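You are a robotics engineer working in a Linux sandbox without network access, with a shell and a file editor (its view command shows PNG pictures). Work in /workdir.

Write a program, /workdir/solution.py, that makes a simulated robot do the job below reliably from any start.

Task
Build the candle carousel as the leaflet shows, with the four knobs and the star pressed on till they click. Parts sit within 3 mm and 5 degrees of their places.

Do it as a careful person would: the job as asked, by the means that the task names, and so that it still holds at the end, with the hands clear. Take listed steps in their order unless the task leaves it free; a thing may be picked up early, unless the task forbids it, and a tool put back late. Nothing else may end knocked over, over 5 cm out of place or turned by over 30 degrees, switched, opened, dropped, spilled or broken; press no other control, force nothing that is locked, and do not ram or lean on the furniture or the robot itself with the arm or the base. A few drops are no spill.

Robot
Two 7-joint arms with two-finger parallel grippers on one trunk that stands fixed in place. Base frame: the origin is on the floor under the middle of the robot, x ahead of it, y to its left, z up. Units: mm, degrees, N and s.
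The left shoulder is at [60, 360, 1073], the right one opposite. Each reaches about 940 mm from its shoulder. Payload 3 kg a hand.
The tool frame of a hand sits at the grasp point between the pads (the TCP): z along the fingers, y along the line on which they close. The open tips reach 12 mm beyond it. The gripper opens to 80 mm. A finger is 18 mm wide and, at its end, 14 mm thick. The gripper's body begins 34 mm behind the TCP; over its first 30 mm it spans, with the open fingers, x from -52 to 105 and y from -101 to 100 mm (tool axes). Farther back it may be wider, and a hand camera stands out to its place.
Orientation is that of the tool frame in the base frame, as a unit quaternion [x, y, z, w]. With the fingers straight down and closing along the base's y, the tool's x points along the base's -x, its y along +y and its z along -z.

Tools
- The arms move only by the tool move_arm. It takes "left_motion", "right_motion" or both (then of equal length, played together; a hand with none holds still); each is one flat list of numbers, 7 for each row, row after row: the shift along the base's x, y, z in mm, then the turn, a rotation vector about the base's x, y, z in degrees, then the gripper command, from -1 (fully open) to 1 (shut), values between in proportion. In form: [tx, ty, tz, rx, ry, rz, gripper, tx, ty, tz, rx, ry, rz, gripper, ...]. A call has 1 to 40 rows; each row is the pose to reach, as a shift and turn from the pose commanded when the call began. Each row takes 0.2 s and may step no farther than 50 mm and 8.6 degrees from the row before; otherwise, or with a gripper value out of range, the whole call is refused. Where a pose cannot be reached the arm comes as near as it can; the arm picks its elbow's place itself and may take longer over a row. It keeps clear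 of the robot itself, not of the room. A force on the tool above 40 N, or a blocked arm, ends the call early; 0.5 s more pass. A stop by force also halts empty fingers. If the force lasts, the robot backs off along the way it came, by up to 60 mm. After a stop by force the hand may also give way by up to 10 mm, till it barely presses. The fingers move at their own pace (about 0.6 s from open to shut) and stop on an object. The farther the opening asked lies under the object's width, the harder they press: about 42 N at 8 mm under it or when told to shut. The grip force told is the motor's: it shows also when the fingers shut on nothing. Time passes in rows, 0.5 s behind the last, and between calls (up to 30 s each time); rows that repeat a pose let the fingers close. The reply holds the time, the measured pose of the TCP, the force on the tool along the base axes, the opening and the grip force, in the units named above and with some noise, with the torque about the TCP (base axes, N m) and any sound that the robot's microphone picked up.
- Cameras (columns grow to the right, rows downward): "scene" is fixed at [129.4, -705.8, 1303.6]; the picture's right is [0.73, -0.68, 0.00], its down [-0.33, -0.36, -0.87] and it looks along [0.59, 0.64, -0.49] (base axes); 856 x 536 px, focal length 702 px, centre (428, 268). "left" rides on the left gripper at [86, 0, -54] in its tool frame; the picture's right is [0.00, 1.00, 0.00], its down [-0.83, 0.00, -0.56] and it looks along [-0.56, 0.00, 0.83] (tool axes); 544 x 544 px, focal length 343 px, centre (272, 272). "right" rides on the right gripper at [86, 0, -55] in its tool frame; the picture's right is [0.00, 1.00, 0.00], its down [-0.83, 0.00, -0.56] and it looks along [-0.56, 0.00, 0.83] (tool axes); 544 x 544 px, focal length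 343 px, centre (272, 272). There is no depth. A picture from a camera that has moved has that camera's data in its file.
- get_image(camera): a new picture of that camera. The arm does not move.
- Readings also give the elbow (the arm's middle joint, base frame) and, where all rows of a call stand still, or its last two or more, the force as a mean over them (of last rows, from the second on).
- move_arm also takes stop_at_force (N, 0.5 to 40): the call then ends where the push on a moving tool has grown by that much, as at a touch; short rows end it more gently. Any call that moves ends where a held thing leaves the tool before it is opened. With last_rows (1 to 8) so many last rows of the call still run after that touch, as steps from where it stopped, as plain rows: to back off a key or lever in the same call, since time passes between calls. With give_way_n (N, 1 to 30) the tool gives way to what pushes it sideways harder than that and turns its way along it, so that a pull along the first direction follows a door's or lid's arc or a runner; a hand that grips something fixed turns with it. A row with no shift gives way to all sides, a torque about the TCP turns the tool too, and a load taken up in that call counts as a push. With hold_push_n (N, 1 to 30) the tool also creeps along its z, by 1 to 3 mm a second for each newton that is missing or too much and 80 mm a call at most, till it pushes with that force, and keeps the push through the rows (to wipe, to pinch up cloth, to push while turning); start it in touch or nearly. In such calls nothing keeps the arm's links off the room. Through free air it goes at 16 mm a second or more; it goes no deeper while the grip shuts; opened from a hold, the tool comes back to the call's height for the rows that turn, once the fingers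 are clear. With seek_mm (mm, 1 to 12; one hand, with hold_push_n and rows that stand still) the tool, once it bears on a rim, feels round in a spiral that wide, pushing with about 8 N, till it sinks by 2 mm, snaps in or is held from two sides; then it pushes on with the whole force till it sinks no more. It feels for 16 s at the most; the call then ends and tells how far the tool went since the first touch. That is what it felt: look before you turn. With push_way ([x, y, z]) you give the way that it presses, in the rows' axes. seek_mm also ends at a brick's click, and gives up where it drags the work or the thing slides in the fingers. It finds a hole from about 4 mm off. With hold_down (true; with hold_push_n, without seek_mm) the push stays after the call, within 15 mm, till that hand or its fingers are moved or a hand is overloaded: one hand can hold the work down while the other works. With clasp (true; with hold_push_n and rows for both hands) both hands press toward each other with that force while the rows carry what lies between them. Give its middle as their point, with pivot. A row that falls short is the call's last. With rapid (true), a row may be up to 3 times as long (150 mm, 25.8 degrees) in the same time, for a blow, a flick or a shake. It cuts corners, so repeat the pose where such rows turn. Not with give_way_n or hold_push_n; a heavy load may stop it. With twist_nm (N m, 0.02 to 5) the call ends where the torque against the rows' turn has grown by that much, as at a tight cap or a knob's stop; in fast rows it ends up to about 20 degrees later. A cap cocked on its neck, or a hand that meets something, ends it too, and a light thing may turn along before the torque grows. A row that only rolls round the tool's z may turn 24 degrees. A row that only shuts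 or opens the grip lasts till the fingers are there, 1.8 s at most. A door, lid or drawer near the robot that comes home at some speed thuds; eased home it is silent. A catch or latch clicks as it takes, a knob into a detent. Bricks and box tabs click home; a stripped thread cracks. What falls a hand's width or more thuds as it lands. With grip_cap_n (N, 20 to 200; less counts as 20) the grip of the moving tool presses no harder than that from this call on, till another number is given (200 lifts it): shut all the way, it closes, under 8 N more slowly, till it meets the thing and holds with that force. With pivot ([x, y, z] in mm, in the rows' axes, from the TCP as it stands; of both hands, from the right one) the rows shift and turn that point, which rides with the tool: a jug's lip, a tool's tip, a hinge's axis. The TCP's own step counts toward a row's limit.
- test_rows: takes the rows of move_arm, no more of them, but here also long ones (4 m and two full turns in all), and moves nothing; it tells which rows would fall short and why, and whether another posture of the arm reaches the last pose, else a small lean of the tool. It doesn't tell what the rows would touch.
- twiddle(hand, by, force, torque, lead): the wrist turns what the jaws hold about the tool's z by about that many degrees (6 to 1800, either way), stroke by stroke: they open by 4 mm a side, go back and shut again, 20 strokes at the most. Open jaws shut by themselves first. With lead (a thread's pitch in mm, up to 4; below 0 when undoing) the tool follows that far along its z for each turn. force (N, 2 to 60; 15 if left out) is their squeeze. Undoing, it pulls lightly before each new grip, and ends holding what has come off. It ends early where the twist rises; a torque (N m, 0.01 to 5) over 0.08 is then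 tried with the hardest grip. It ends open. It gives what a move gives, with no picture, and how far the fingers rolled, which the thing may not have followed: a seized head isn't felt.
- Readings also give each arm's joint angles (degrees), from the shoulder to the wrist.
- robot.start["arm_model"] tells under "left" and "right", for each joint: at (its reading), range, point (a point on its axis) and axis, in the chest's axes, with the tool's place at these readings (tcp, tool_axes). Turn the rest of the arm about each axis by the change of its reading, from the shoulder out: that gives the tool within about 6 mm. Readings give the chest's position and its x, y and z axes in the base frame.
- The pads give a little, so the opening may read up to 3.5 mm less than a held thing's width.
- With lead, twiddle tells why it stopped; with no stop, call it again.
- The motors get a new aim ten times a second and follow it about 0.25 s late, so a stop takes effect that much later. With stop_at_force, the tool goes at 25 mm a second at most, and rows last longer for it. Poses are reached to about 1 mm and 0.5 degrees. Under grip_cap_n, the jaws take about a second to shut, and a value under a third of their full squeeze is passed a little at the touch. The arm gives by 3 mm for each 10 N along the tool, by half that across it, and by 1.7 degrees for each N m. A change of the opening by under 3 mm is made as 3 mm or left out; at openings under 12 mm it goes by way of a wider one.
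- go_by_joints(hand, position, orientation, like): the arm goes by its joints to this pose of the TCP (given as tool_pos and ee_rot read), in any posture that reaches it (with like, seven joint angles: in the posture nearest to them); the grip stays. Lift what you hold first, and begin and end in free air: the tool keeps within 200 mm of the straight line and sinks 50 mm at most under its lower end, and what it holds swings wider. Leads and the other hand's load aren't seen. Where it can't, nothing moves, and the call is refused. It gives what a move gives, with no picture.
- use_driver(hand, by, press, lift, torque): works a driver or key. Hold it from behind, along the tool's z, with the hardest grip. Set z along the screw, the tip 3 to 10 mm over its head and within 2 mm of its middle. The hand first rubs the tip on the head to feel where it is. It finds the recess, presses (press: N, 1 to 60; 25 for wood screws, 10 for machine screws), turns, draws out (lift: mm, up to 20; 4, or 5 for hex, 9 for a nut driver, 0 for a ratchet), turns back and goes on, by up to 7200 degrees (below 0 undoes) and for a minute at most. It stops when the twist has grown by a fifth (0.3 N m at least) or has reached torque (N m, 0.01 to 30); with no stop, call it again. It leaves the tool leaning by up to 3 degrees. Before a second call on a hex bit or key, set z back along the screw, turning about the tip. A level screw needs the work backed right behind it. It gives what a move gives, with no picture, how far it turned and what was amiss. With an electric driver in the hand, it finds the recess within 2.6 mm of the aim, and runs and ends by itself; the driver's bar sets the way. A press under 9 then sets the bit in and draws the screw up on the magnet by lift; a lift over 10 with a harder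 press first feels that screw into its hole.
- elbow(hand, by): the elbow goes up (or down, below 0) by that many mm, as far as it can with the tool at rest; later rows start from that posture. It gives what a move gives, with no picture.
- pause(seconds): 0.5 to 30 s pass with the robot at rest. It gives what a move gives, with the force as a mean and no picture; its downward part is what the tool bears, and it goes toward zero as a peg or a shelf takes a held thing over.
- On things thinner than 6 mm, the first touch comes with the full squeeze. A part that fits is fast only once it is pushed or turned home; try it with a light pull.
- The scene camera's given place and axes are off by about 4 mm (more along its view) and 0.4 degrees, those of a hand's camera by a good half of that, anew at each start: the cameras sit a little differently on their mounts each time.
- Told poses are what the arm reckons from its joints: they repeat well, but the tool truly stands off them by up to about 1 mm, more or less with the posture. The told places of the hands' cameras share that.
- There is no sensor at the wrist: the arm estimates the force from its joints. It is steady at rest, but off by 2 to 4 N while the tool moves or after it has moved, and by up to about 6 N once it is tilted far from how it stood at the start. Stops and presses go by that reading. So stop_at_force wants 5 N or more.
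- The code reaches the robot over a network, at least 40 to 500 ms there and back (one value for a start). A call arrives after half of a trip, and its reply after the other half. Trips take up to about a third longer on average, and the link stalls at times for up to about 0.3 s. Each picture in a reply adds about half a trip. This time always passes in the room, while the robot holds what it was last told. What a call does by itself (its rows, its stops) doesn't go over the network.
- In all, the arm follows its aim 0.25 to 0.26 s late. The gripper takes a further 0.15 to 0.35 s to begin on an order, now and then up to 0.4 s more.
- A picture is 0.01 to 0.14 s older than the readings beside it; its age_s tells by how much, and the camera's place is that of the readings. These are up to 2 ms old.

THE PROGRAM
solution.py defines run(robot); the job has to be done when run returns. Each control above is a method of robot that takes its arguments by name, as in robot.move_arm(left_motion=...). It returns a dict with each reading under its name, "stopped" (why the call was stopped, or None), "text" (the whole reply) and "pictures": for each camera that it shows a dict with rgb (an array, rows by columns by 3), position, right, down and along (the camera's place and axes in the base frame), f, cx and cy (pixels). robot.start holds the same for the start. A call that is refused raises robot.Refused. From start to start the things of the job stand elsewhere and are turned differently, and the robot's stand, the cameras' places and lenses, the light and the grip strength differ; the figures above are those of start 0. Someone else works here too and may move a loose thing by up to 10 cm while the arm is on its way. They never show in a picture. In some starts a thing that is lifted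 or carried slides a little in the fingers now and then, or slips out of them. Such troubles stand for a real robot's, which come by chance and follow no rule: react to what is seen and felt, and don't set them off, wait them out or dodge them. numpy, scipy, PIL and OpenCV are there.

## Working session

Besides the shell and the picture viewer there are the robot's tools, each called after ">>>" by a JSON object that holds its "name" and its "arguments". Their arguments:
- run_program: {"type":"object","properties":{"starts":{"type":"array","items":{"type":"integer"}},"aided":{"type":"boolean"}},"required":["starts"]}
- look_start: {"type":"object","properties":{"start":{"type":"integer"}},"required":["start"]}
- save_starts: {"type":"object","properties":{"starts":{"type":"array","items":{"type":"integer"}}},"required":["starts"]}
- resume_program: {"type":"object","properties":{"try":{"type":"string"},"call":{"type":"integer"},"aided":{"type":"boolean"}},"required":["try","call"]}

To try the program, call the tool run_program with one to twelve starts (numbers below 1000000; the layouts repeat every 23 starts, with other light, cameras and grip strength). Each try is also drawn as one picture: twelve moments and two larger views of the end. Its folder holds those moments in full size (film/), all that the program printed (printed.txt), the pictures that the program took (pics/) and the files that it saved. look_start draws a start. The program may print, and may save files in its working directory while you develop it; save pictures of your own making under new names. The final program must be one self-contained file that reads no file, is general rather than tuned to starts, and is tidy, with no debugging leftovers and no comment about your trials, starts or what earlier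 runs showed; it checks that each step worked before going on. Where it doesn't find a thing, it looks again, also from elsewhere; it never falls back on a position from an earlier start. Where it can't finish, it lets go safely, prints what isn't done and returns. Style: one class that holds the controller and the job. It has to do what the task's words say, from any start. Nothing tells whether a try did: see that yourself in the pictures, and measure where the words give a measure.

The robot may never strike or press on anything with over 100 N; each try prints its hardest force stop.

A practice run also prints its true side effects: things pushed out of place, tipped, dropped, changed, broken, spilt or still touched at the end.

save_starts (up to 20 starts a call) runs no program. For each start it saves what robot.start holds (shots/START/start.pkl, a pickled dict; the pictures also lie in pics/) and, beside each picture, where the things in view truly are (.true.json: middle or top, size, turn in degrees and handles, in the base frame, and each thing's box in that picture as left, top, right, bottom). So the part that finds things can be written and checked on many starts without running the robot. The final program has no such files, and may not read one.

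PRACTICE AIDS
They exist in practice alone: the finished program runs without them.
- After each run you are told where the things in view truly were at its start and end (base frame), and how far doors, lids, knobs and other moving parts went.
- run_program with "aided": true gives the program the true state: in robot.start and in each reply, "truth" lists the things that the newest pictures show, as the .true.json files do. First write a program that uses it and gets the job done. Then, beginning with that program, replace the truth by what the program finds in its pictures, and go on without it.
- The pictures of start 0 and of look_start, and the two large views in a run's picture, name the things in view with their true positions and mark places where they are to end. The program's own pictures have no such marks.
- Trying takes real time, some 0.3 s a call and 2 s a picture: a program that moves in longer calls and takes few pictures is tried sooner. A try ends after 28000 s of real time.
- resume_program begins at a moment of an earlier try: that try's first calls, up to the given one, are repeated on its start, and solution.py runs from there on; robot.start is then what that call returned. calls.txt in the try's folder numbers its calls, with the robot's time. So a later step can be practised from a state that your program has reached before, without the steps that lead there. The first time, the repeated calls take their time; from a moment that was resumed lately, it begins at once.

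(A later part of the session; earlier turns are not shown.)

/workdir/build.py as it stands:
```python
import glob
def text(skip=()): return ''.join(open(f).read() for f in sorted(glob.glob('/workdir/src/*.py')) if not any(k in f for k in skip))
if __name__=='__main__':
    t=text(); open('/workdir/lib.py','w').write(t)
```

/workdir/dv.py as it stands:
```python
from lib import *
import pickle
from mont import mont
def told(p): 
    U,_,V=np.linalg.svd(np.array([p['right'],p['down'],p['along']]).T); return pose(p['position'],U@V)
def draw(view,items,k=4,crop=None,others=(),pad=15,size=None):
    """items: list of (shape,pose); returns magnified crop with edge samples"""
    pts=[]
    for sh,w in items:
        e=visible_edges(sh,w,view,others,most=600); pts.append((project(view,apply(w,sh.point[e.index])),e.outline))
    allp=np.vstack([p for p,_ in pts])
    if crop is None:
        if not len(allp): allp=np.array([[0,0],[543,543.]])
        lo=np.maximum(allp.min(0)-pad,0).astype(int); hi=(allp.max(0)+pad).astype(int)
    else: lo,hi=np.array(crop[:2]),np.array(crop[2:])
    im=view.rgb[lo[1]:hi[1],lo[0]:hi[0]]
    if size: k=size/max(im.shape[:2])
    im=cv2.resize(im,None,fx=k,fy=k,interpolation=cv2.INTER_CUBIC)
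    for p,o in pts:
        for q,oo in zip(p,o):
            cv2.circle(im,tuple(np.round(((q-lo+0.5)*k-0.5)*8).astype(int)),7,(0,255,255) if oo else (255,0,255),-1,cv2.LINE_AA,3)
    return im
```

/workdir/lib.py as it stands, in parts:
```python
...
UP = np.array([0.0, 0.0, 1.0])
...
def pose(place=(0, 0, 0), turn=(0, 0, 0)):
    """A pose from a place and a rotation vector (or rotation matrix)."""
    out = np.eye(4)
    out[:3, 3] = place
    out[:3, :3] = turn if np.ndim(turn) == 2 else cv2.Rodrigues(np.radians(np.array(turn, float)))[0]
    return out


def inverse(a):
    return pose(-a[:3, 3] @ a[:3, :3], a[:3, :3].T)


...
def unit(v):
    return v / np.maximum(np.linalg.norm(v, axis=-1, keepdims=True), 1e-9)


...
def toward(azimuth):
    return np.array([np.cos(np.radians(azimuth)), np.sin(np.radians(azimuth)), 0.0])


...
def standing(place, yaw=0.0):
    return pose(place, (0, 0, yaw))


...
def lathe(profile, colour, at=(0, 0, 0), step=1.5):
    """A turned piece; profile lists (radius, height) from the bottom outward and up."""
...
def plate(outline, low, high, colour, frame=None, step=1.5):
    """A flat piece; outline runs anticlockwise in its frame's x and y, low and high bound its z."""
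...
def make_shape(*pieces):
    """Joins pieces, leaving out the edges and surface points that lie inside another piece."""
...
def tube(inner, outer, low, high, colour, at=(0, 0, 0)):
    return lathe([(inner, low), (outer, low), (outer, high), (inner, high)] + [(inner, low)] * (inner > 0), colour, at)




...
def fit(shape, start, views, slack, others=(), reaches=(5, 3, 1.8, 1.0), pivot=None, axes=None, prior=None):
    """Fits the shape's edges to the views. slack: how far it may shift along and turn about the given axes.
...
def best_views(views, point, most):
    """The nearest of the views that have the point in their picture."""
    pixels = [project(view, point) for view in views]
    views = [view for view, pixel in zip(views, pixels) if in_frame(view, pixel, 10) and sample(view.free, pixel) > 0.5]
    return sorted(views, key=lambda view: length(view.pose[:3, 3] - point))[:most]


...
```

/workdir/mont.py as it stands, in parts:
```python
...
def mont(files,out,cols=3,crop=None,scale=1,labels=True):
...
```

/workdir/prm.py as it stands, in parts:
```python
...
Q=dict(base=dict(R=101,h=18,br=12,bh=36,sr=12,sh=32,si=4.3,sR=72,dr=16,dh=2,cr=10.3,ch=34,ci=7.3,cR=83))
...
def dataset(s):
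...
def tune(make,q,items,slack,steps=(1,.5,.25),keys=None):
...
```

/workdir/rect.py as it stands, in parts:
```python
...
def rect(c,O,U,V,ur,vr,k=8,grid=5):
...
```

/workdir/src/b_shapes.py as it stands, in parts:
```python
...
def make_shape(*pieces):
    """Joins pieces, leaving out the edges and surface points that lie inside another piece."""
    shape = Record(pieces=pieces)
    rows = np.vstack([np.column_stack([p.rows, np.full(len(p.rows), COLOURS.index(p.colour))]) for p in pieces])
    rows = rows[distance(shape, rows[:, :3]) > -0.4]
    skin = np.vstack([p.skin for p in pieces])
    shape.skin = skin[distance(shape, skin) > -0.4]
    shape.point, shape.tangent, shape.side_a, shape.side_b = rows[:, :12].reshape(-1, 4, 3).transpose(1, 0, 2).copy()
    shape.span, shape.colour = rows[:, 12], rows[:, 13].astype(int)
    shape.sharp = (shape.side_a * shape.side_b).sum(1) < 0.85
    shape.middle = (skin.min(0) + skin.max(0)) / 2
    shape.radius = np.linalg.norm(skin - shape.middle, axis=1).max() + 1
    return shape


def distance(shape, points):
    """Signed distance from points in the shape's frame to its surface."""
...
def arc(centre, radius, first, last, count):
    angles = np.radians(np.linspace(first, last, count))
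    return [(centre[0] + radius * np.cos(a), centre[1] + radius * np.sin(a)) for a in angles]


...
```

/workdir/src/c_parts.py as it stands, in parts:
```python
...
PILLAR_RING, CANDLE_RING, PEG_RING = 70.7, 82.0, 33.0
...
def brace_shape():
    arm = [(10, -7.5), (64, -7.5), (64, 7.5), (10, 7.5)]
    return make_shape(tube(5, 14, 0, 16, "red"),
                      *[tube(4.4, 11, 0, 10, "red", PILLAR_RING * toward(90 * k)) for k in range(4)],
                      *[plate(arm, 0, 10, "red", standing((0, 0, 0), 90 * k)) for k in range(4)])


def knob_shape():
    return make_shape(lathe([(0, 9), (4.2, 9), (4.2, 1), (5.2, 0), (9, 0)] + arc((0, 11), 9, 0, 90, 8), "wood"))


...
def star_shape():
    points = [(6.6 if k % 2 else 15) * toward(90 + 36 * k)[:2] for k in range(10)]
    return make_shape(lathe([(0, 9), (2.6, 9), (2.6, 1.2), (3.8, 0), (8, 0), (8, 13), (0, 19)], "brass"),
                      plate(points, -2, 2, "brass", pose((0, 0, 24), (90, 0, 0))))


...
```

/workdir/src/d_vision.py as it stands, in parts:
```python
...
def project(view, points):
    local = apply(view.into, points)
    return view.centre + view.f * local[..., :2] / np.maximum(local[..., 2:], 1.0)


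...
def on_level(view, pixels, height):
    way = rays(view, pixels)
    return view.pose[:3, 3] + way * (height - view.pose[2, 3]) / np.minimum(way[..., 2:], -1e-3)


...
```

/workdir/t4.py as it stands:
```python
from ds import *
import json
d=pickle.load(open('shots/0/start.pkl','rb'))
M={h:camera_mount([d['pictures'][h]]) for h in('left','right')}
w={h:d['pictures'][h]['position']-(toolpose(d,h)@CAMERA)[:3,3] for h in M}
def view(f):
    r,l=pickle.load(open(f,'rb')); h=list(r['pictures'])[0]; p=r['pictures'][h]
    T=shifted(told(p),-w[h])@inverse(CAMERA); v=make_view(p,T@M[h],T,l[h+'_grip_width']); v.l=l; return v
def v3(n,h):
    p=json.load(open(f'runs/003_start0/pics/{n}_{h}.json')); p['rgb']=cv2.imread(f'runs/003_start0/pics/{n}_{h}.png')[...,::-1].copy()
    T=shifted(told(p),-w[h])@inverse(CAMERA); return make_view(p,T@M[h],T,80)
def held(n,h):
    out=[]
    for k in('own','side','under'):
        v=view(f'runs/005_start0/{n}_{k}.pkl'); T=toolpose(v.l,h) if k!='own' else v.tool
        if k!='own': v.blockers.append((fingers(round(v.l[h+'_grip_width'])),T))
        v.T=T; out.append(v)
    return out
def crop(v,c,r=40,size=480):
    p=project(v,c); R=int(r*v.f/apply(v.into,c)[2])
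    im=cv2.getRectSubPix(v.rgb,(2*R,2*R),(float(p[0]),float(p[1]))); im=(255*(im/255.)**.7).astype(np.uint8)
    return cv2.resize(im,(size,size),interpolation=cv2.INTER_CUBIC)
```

View /workdir/v/m.png

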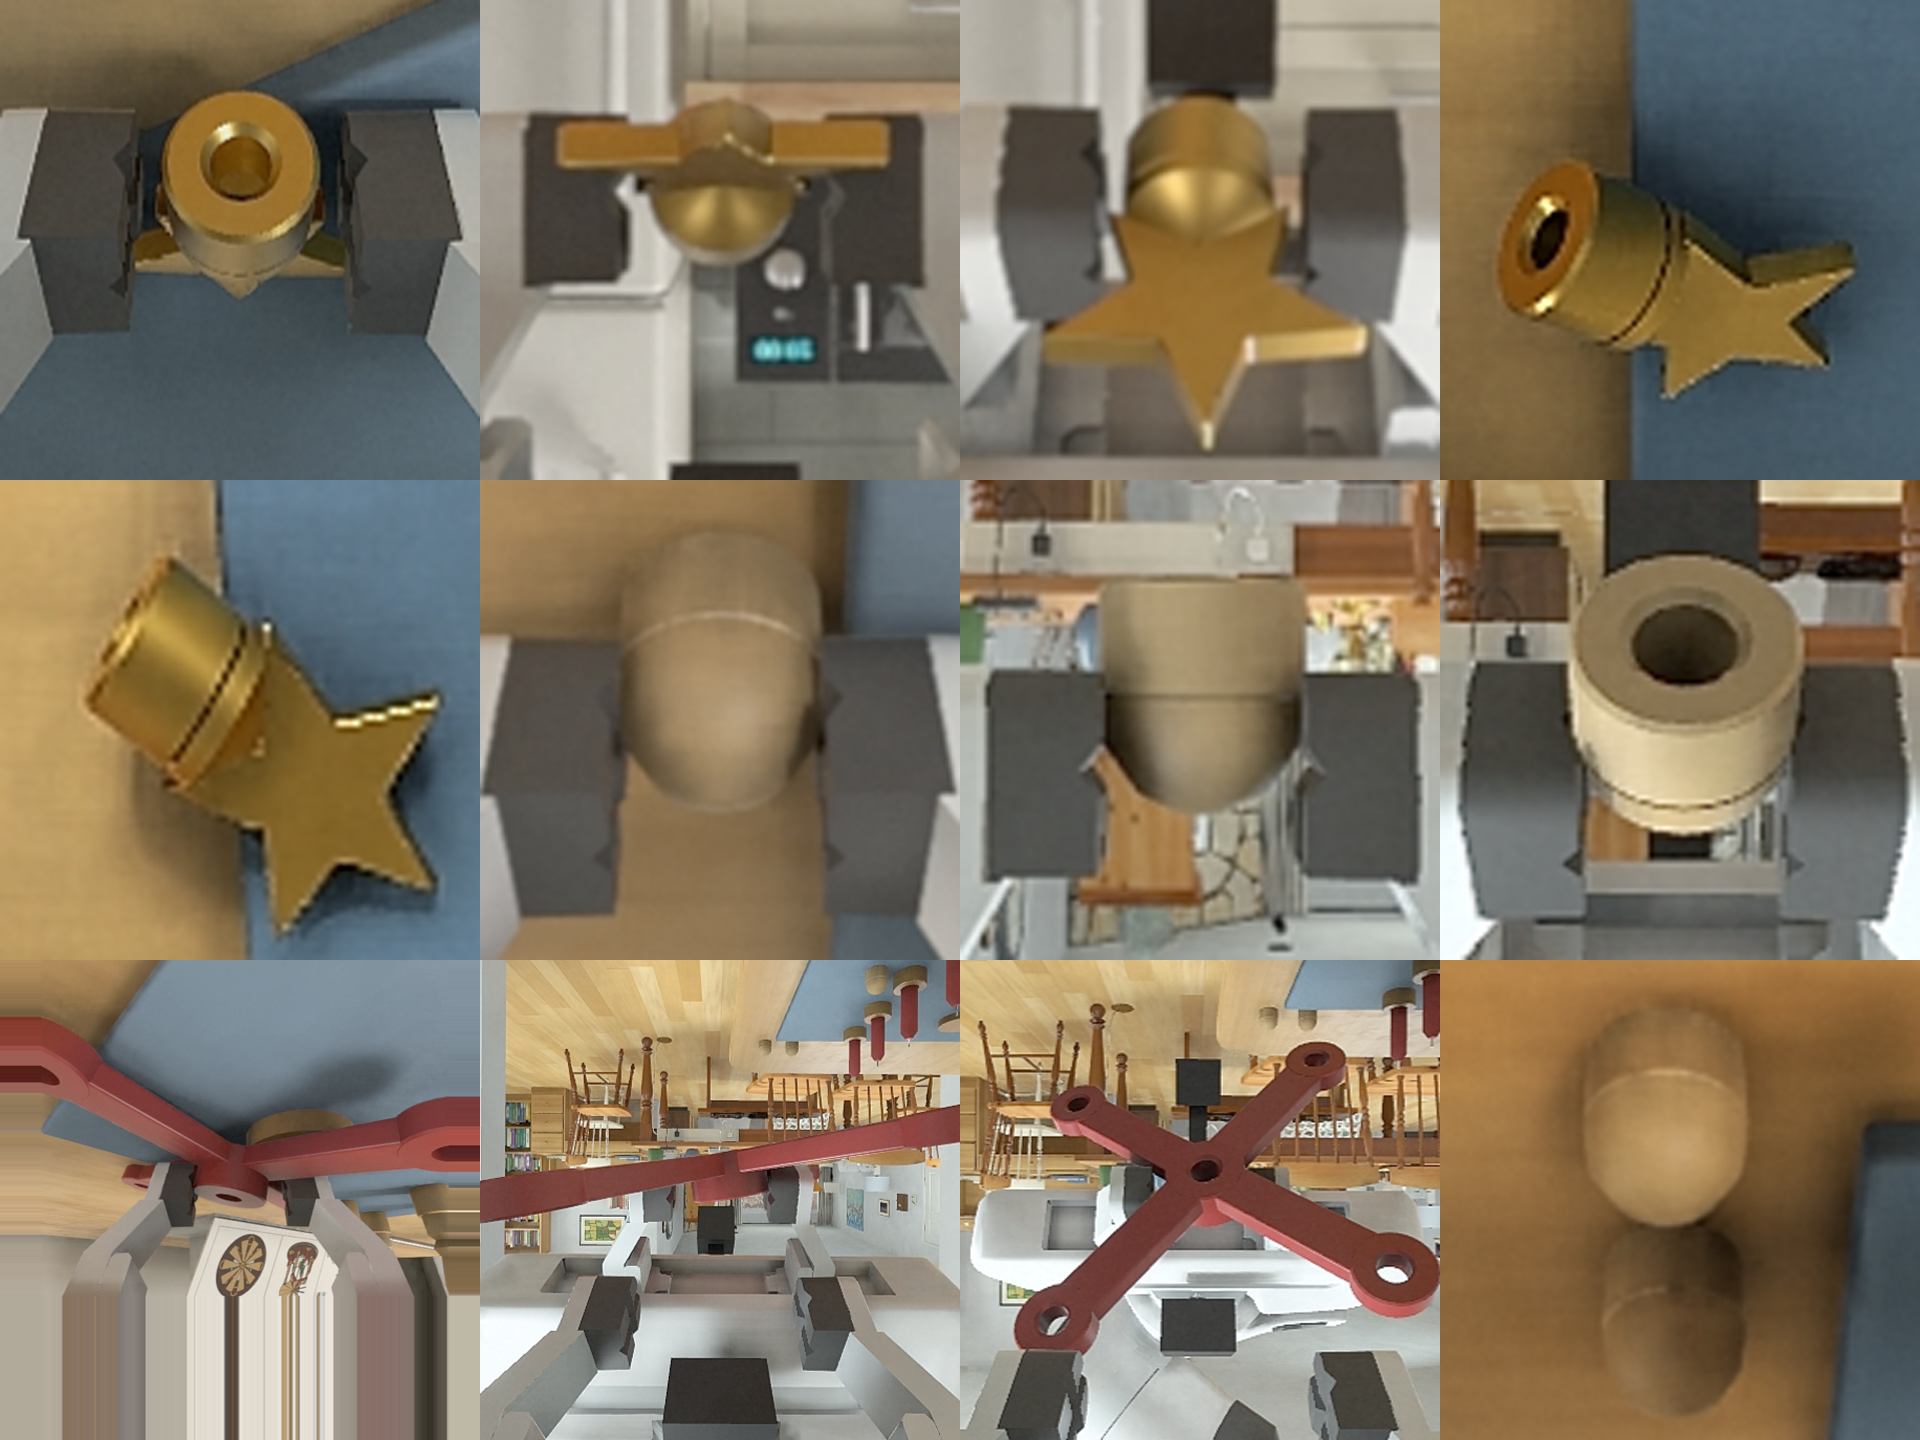

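```bash
cd /workdir && export OMP_NUM_THREADS=1 OPENBLAS_NUM_THREADS=1; cat > t13.py <<'E'
from t4 import *
import prm,sys
from prm import tune,Q
def multi(sh,c,vs,tilts,period,slack=(4,4,4,12,12,15),step=30):
    R=[fit(sh,standing(c,y)@pose(turn=(t,0,0))@pose(-sh.middle),vs,slack,reaches=(8,5,3,1.5)) for t in tilts for y in np.arange(0,period,step)]
    return max(R,key=lambda r:r.score)
def hel(sh,n,h,c,tilts,period,step=30):
    o,s,u=held(n,h); r=multi(sh,s.T[:3,3]+c,[s],tilts,period,step=step)
    G=inverse(s.T)@r.pose
    # express all views in the holding tool's frame
    for v in(o,s,u):
        A=inverse(v.T); v.pose=A@v.pose; v.into=inverse(v.pose); v.blockers=[(a,A@b) for a,b in v.blockers]
    r=max((fit(sh,G@pose(turn=(0,0,y)),[s,u],(4,4,4,8,8,15),reaches=(8,5,3,1.5)) for y in np.arange(0,min(period,120),10)),key=lambda r:r.score) if len(tilts)==1 and tilts[0]==0 else fit(sh,G,[s,u],(4,4,4,8,8,15))
    return [(fit(sh,r.pose,[v],(2,2,2,3,3,3),reaches=(6,3,1.5)).pose,[v]) for v in(o,s,u)]
def star(q):
    o=[(q['R'] if k%2==0 else q['r'])*toward(90+36*k)[:2] for k in range(10)]
    return make_shape(lathe([(0,9),(2.75,9),(2.75,1.2),(4,0),(q['s'],0),(q['s'],q['a']),(0,q['b'])],'brass'),plate(o,-q['t'],q['t'],'brass',pose((0,0,q['h']),(90,0,0))))
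def knob(q): return make_shape(lathe([(0,9),(4.3,9),(4.3,1.2),(q['c'],0),(q['r'],0),(q['r'],10),(q['r1'],13),(q['r2'],16),(q['r3'],18.5),(q['r4'],q['H']-.3),(0,q['H'])],'wood'))
def fan(q):
    return make_shape(tube(q['i'],q['r'],0,q['H'],'wood'),*[plate([(10,-q['w0']),(q['L']-q['c'],-q['w1']),(q['L'],q['c']-q['w1']),(q['L'],q['w1']-q['c']),(q['L']-q['c'],q['w1']),(10,q['w0'])],-q['t'],q['t'],'wood',standing((0,0,q['z']),36*k)@pose(turn=(q['a']*2,0,0))) for k in range(10)])
ims=[]
for n in sys.argv[1:]:
    if n=='star':
        f=star;q=dict(R=16,r=7,s=8,a=12,b=18,t=2,h=25); sh=f(q)
        items=hel(sh,'star','left',[0,0,-5],(90,105,75),360)
        vs=[v3('028','left'),v3('036','left')]; c=on_level(vs[1],np.array([222,62.]),754)
        r=multi(sh,c,vs,(90,),360); items+=[(r.pose,[v]) for v in vs]
    if n=='knob':
        f=knob;q=dict(c=5.4,r=9,r1=8.3,r2=6.5,r3=3.8,r4=1.2,H=20); items=hel(f(q),'knob','right',[0,0,-9],(0,),10)
    if n=='turntable':
        f=prm.turntable;q=Q[n]; items=hel(f(q),'turn','left',[0,0,-10],(0,),120,15)
        v=v3('026','left'); items+=[(multi(f(q),[641,376,762],[v],(0,),120,step=15).pose,[v])]
    if n=='brace':
        f=prm.brace;q=dict(Q[n],h=8,eh=8); items=hel(f(q),'brace','right',[0,0,-12],(0,),90,15)[1:]
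        v=v3('013','right'); items+=[(multi(f(q),[866,-381,764],[v],(0,),90,step=10).pose,[v])]
    if n=='fan':
        f=fan;q=dict(Q[n],c=3); items=hel(f(q),'fan','left',[0,0,-15],(0,),36,9)
        v=v3('032','left'); items+=[(multi(f(q),[878,310,759],[v],(0,),36,step=9).pose,[v])]
    if n=='spindle':
        f=prm.spindle;q=Q[n]; items=hel(f(q),'spindle','left',[0,0,-30],(0,),10)
    q,items=tune(f,q,items,(1,1,1,1,1,1),steps=(1,.5,.25))
    ims+=[draw(vs[0],[(f(q),W)],size=480,pad=6) for W,vs in items]
mont(ims,f'v/{sys.argv[1]}.png',4)
E
(timeout 560 python t13.py star knob turntable spindle > v/a.txt 2>&1 &  timeout 560 python t13.py brace fan > v/b.txt 2>&1; wait); cat v/a.txt v/b.txt
```

```text
{'R': 16, 'r': 7, 's': 8, 'a': 13, 'b': 15, 't': 2, 'h': 25} (np.float64(212.78345031864555), np.float64(0.7577605797613691))
{'R': 16, 'r': 7, 's': 8, 'a': 13, 'b': 15.5, 't': 2, 'h': 25} (np.float64(213.7109351086523), np.float64(0.7583420832424977))
{'R': 16, 'r': 7, 's': 8, 'a': 13, 'b': 15.25, 't': 2, 'h': 25} (np.float64(216.60592405347808), np.float64(0.7656649051262798))
{'c': 5.4, 'r': 9, 'r1': 8.3, 'r2': 6.5, 'r3': 4.8, 'r4': 1.2, 'H': 20} (np.float64(48.81122225926082), np.float64(0.5007279718261378))
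{'c': 5.4, 'r': 9, 'r1': 7.8, 'r2': 7.0, 'r3': 4.8, 'r4': 1.2, 'H': 20} (np.float64(53.25862339065582), np.float64(0.5251727458725726))
{'c': 5.4, 'r': 9, 'r1': 7.8, 'r2': 7.0, 'r3': 4.8, 'r4': 1.2, 'H': 20} (np.float64(54.23864812368458), np.float64(0.529480756902786))
{'h': 6, 'r': 10, 'i': 4.5, 'p': 17, 'R': 33, 'y': 0} (np.float64(467.10542396277214), np.float64(0.6966525656111636))
{'h': 6, 'r': 10, 'i': 4.5, 'p': 17, 'R': 33, 'y': 0} (np.float64(466.58641498360316), np.float64(0.6961446450904688))
{'h': 6, 'r': 10.25, 'i': 4.5, 'p': 17, 'R': 33, 'y': 0} (np.float64(467.9511251526101), np.float64(0.7013403714785027))
{'a': 14, 'b': 20, 'c': 132, 't': 2.5} (np.float64(342.0344453274136), np.float64(0.7490712297699008))
{'a': 14, 'b': 20, 'c': 132, 't': 2.5} (np.float64(341.1806572820156), np.float64(0.7469554828780435))
{'a': 14, 'b': 20, 'c': 132, 't': 2.75} (np.float64(346.66477295432486), np.float64(0.7541182078168811))
{'ci': 5, 'cr': 14, 'H': 16, 'ei': 4.4, 'er': 12, 'eh': 8, 'R': 69.7, 'w': 7.5, 'h': 8} (np.float64(517.6741936106331), np.float64(0.5849144352919554))
{'ci': 5, 'cr': 13.5, 'H': 16, 'ei': 4.4, 'er': 11.5, 'eh': 8, 'R': 69.7, 'w': 7.5, 'h': 8} (np.float64(577.2249248402784), np.float64(0.6191716819118436))
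{'ci': 4.75, 'cr': 13.75, 'H': 15.75, 'ei': 4.4, 'er': 11.5, 'eh': 8, 'R': 69.7, 'w': 7.5, 'h': 7.75} (np.float64(626.5407235310065), np.float64(0.6398492658068713))
{'i': 2.9, 'r': 11.5, 'H': 22, 'w0': 3.5, 'w1': 16, 'L': 83, 't': 1.5, 'z': 13, 'a': 14, 'c': 3} (np.float64(656.6644210692025), np.float64(0.48150754898873))
{'i': 2.4, 'r': 12.0, 'H': 22, 'w0': 3.0, 'w1': 16, 'L': 83, 't': 1.5, 'z': 13, 'a': 14, 'c': 3} (np.float64(706.2111738245253), np.float64(0.4948061741103104))
{'i': 2.4, 'r': 11.75, 'H': 22, 'w0': 3.0, 'w1': 16, 'L': 83, 't': 1.5, 'z': 13, 'a': 14, 'c': 3} (np.float64(755.9624937234996), np.float64(0.5073997095429348))
```

View /workdir/v/star.png

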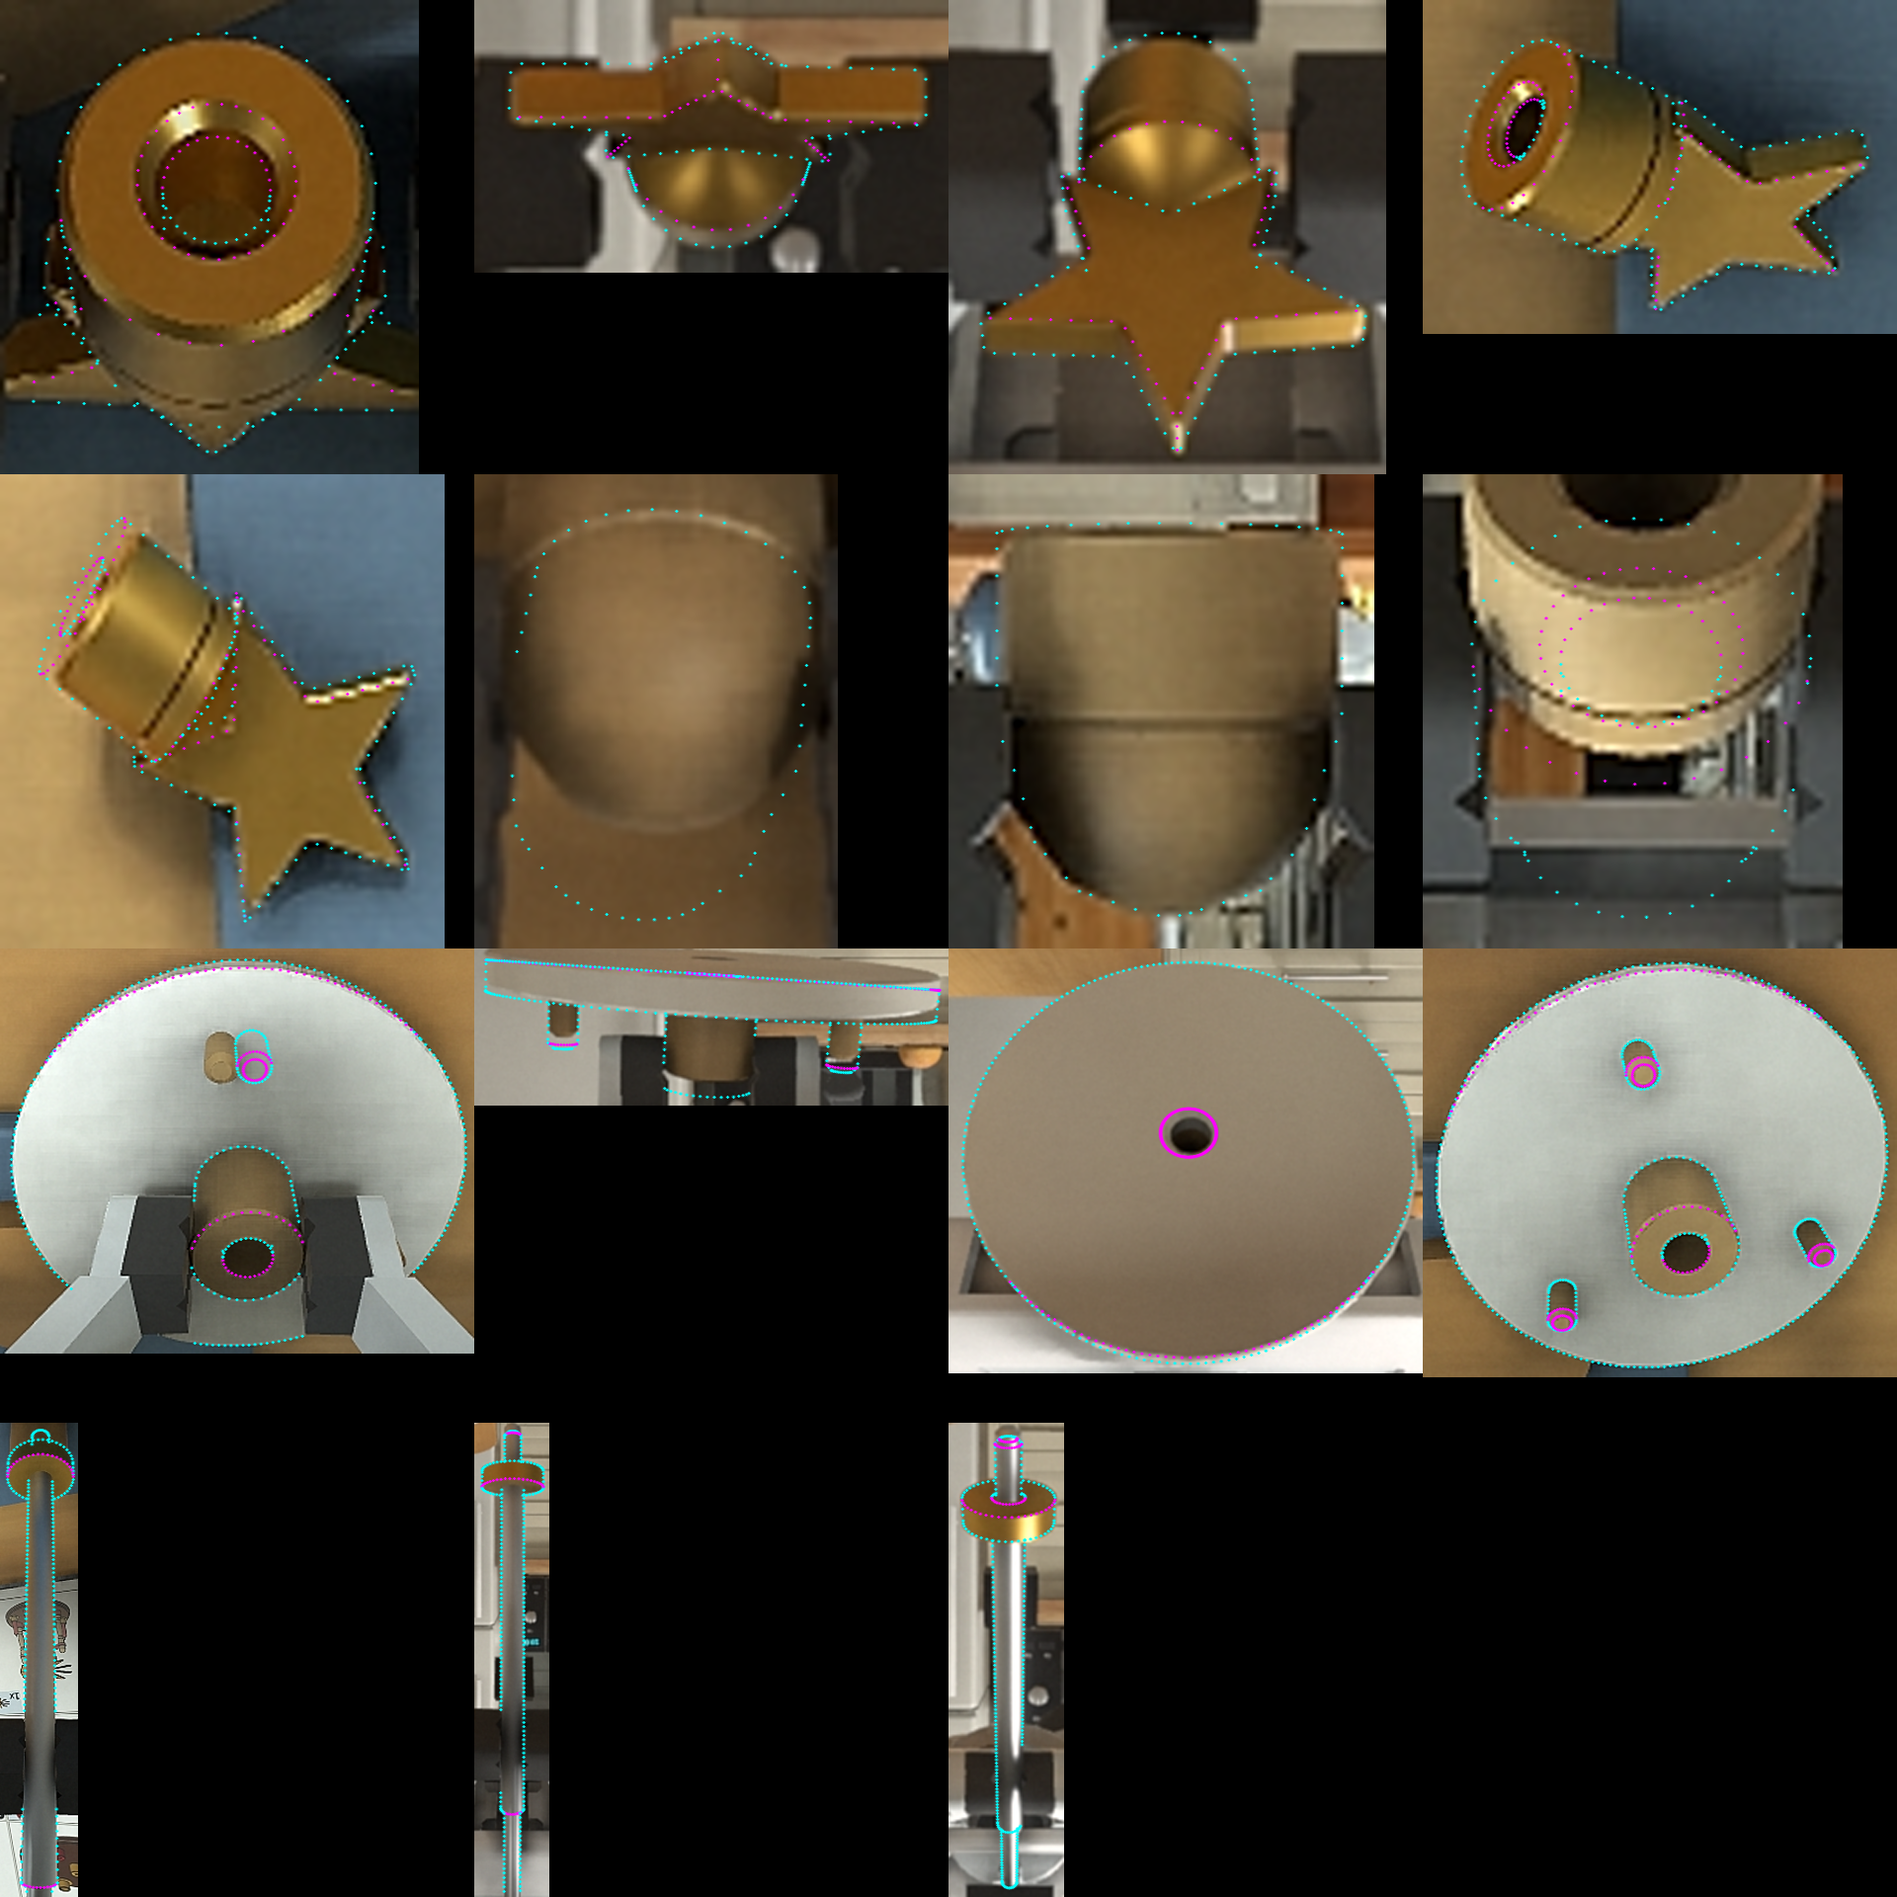

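View /workdir/v/brace.png

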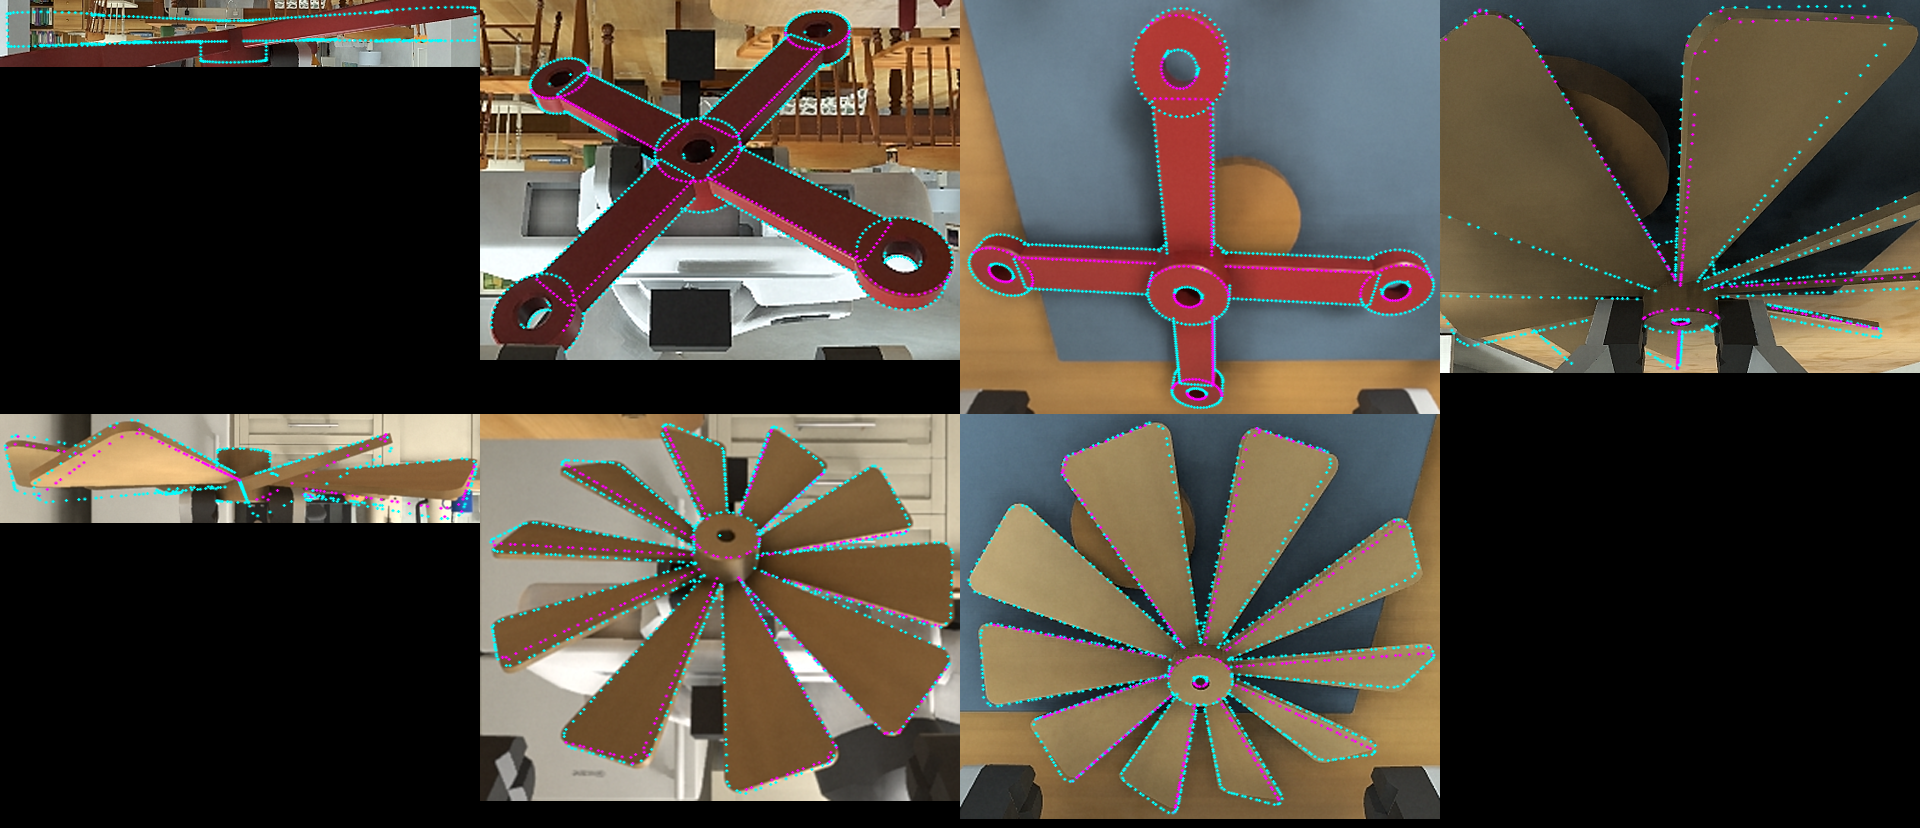

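```bash
cd /workdir && export OMP_NUM_THREADS=1 OPENBLAS_NUM_THREADS=1; python - <<'E'
s=open('src/b_shapes.py').read()
s=s.replace('''    rows = rows[distance(shape, rows[:, :3]) > -0.4]
''','''    beyond = np.sort([distance(shape, rows[:, :3] + 0.8 * rows[:, k:k + 3]) for k in (6, 9)], axis=0)
    seam = (abs(beyond[0]) < 0.3) & (beyond[1] > 0.3)
    rows = rows[(distance(shape, rows[:, :3]) > -0.4) & ~seam]
''').replace('leaving out the edges and surface points that lie inside another piece','leaving out flush seams and whatever lies inside another piece')
open('src/b_shapes.py','w').write(s)
s=open('src/c_parts.py').read()
s=s.replace('''    arm = [(10, -7.5), (64, -7.5), (64, 7.5), (10, 7.5)]
    return make_shape(tube(5, 14, 0, 16, "red"),
                      *[tube(4.4, 11, 0, 10, "red", PILLAR_RING * toward(90 * k)) for k in range(4)],
                      *[plate(arm, 0, 10,''','''    arm = [(10, -7.5), (64, -7.5), (64, 7.5), (10, 7.5)]
    return make_shape(tube(4.8, 14, 0, 16, "red"),
                      *[tube(4.4, 11.5, 0, 8, "red", PILLAR_RING * toward(90 * k)) for k in range(4)],
                      *[plate(arm, 0, 8,''')
s=s.replace("(6.6 if k % 2 else 15)","(7 if k % 2 else 16)").replace("[(0, 9), (2.6, 9), (2.6, 1.2), (3.8, 0), (8, 0), (8, 13), (0, 19)]","[(0, 9), (2.75, 9), (2.75, 1.2), (4, 0), (7.5, 0), (8, 0.5), (8, 12.5), (0, 16)]").replace("pose((0, 0, 24), (90, 0, 0))","pose((0, 0, 24.5), (90, 0, 0))")
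s=s.replace('[(0, 9), (4.2, 9), (4.2, 1), (5.2, 0), (9, 0)] + arc((0, 11), 9, 0, 90, 8)','[(0, 9), (4.3, 9), (4.3, 1.2), (5.4, 0), (8.5, 0), (9, 0.5), (9, 10), (8.4, 13), (6.8, 16), (4.2, 18.5), (1.2, 19.8), (0, 20)]')
open('src/c_parts.py','w').write(s)
E
python build.py; cat > t14.py <<'E'
from t4 import *
import sys
from prm import metric
exec(open('t13.py').read().split('def star')[0].split('from prm import tune,Q')[1])
def tune2(make,q,items,steps,slack=(1,1,1,1,1,1)):
    def ev(q,items):
        sh=make(q); R=[fit(sh,W,vs,slack,reaches=(1.8,1)) for W,vs in items]
        return sum(r.share for r in R)/len(R),[(r.pose,vs) for r,(W,vs) in zip(R,items)]
    for st in steps:
        best,items=ev(q,items); best,items=ev(q,items)
        for k in q:
            for sg in(1,-1):
                moved=False
                while True:
                    q2=dict(q); q2[k]=round(q[k]+sg*st,2); m,it=ev(q2,items)
                    if m>best+.001: best=m;q=q2;items=it;moved=True
                    else: break
                if moved: break
        print(q,best,flush=True)
    return q,items
def fan(q):
    return make_shape(tube(2.8,q['r'],0,22,'wood'),*[plate([(10,-q['w0']),(q['L']-q['c'],-q['w1']),(q['L'],q['c']-q['w1']),(q['L'],q['w1']-q['c']),(q['L']-q['c'],q['w1']),(10,q['w0'])],-q['t']/2,q['t']/2,'wood',standing((0,0,q['z']),36*k)@pose(turn=(q['a']*2,0,0))) for k in range(10)])
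if sys.argv[1]=='fan':
    f=fan;q=dict(a=14,w1=16,w0=3,t=3,z=13,L=83,c=3,r=11.5); items=hel(f(q),'fan','left',[0,0,-15],(0,),36,9)
    v=v3('032','left'); items+=[(multi(f(q),[878,310,759],[v],(0,),36,step=9).pose,[v])]
    D=dataset(22); c=np.array([788,525,758.]); vs=best_views(D.S,c,3); items+=[(multi(f(q),c,vs,(0,),36,step=9).pose,vs)]
    q,items=tune2(f,q,items,(1,.5,.25))
    mont([draw(vs[0],[(f(q),W)],size=600,pad=6) for W,vs in items],'v/fan.png',3)
else:
    ims=[]
    for n,h in(('022','right'),('018','right'),('013','right'),('036','left'),('026','left')): ims.append(v3(n,h))
    from rect import *
    def R(v,O,ur,vr,k=7):
        O=np.array(O,float); U=unit(np.cross(UP,O-v.pose[:3,3]))
        c=Record(rgb=v.rgb,proj=lambda P:project(v,P)+.5); return rect(c,O,U,UP,ur,vr,k)
    o=view('runs/005_start0/spindle_own.pkl'); p=view('runs/005_start0/pillar_own.pkl'); c=view('runs/005_start0/candle_own.pkl')
    mont([R(ims[1],(738,-402,748),(-30,30),(-20,70)),R(ims[0],(832,-194,748),(-30,30),(-20,70)),R(ims[3],(875,135,748),(-30,30),(-20,70)),R(o,(875,135,748),(-30,30),(-20,70)),p.rgb,c.rgb,view('runs/005_start0/tree_own.pkl').rgb,view('runs/005_start0/knob_own.pkl').rgb],'v/m.png',4)
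E
(timeout 570 python t14.py fan > v/a.txt 2>&1 &  timeout 560 python t14.py x > v/b.txt 2>&1; wait); cat v/a.txt v/b.txt
```

```text
{'a': 11, 'w1': 16, 'w0': 3, 't': 2, 'z': 12, 'L': 82, 'c': 3, 'r': 11.5} 0.6643131143200195
{'a': 10.0, 'w1': 16, 'w0': 3, 't': 2, 'z': 12.5, 'L': 82.5, 'c': 3.5, 'r': 11.5} 0.7406744963905464
{'a': 10.0, 'w1': 16.25, 'w0': 3, 't': 2, 'z': 12.25, 'L': 82.5, 'c': 2.75, 'r': 11.5} 0.765259802865176
```

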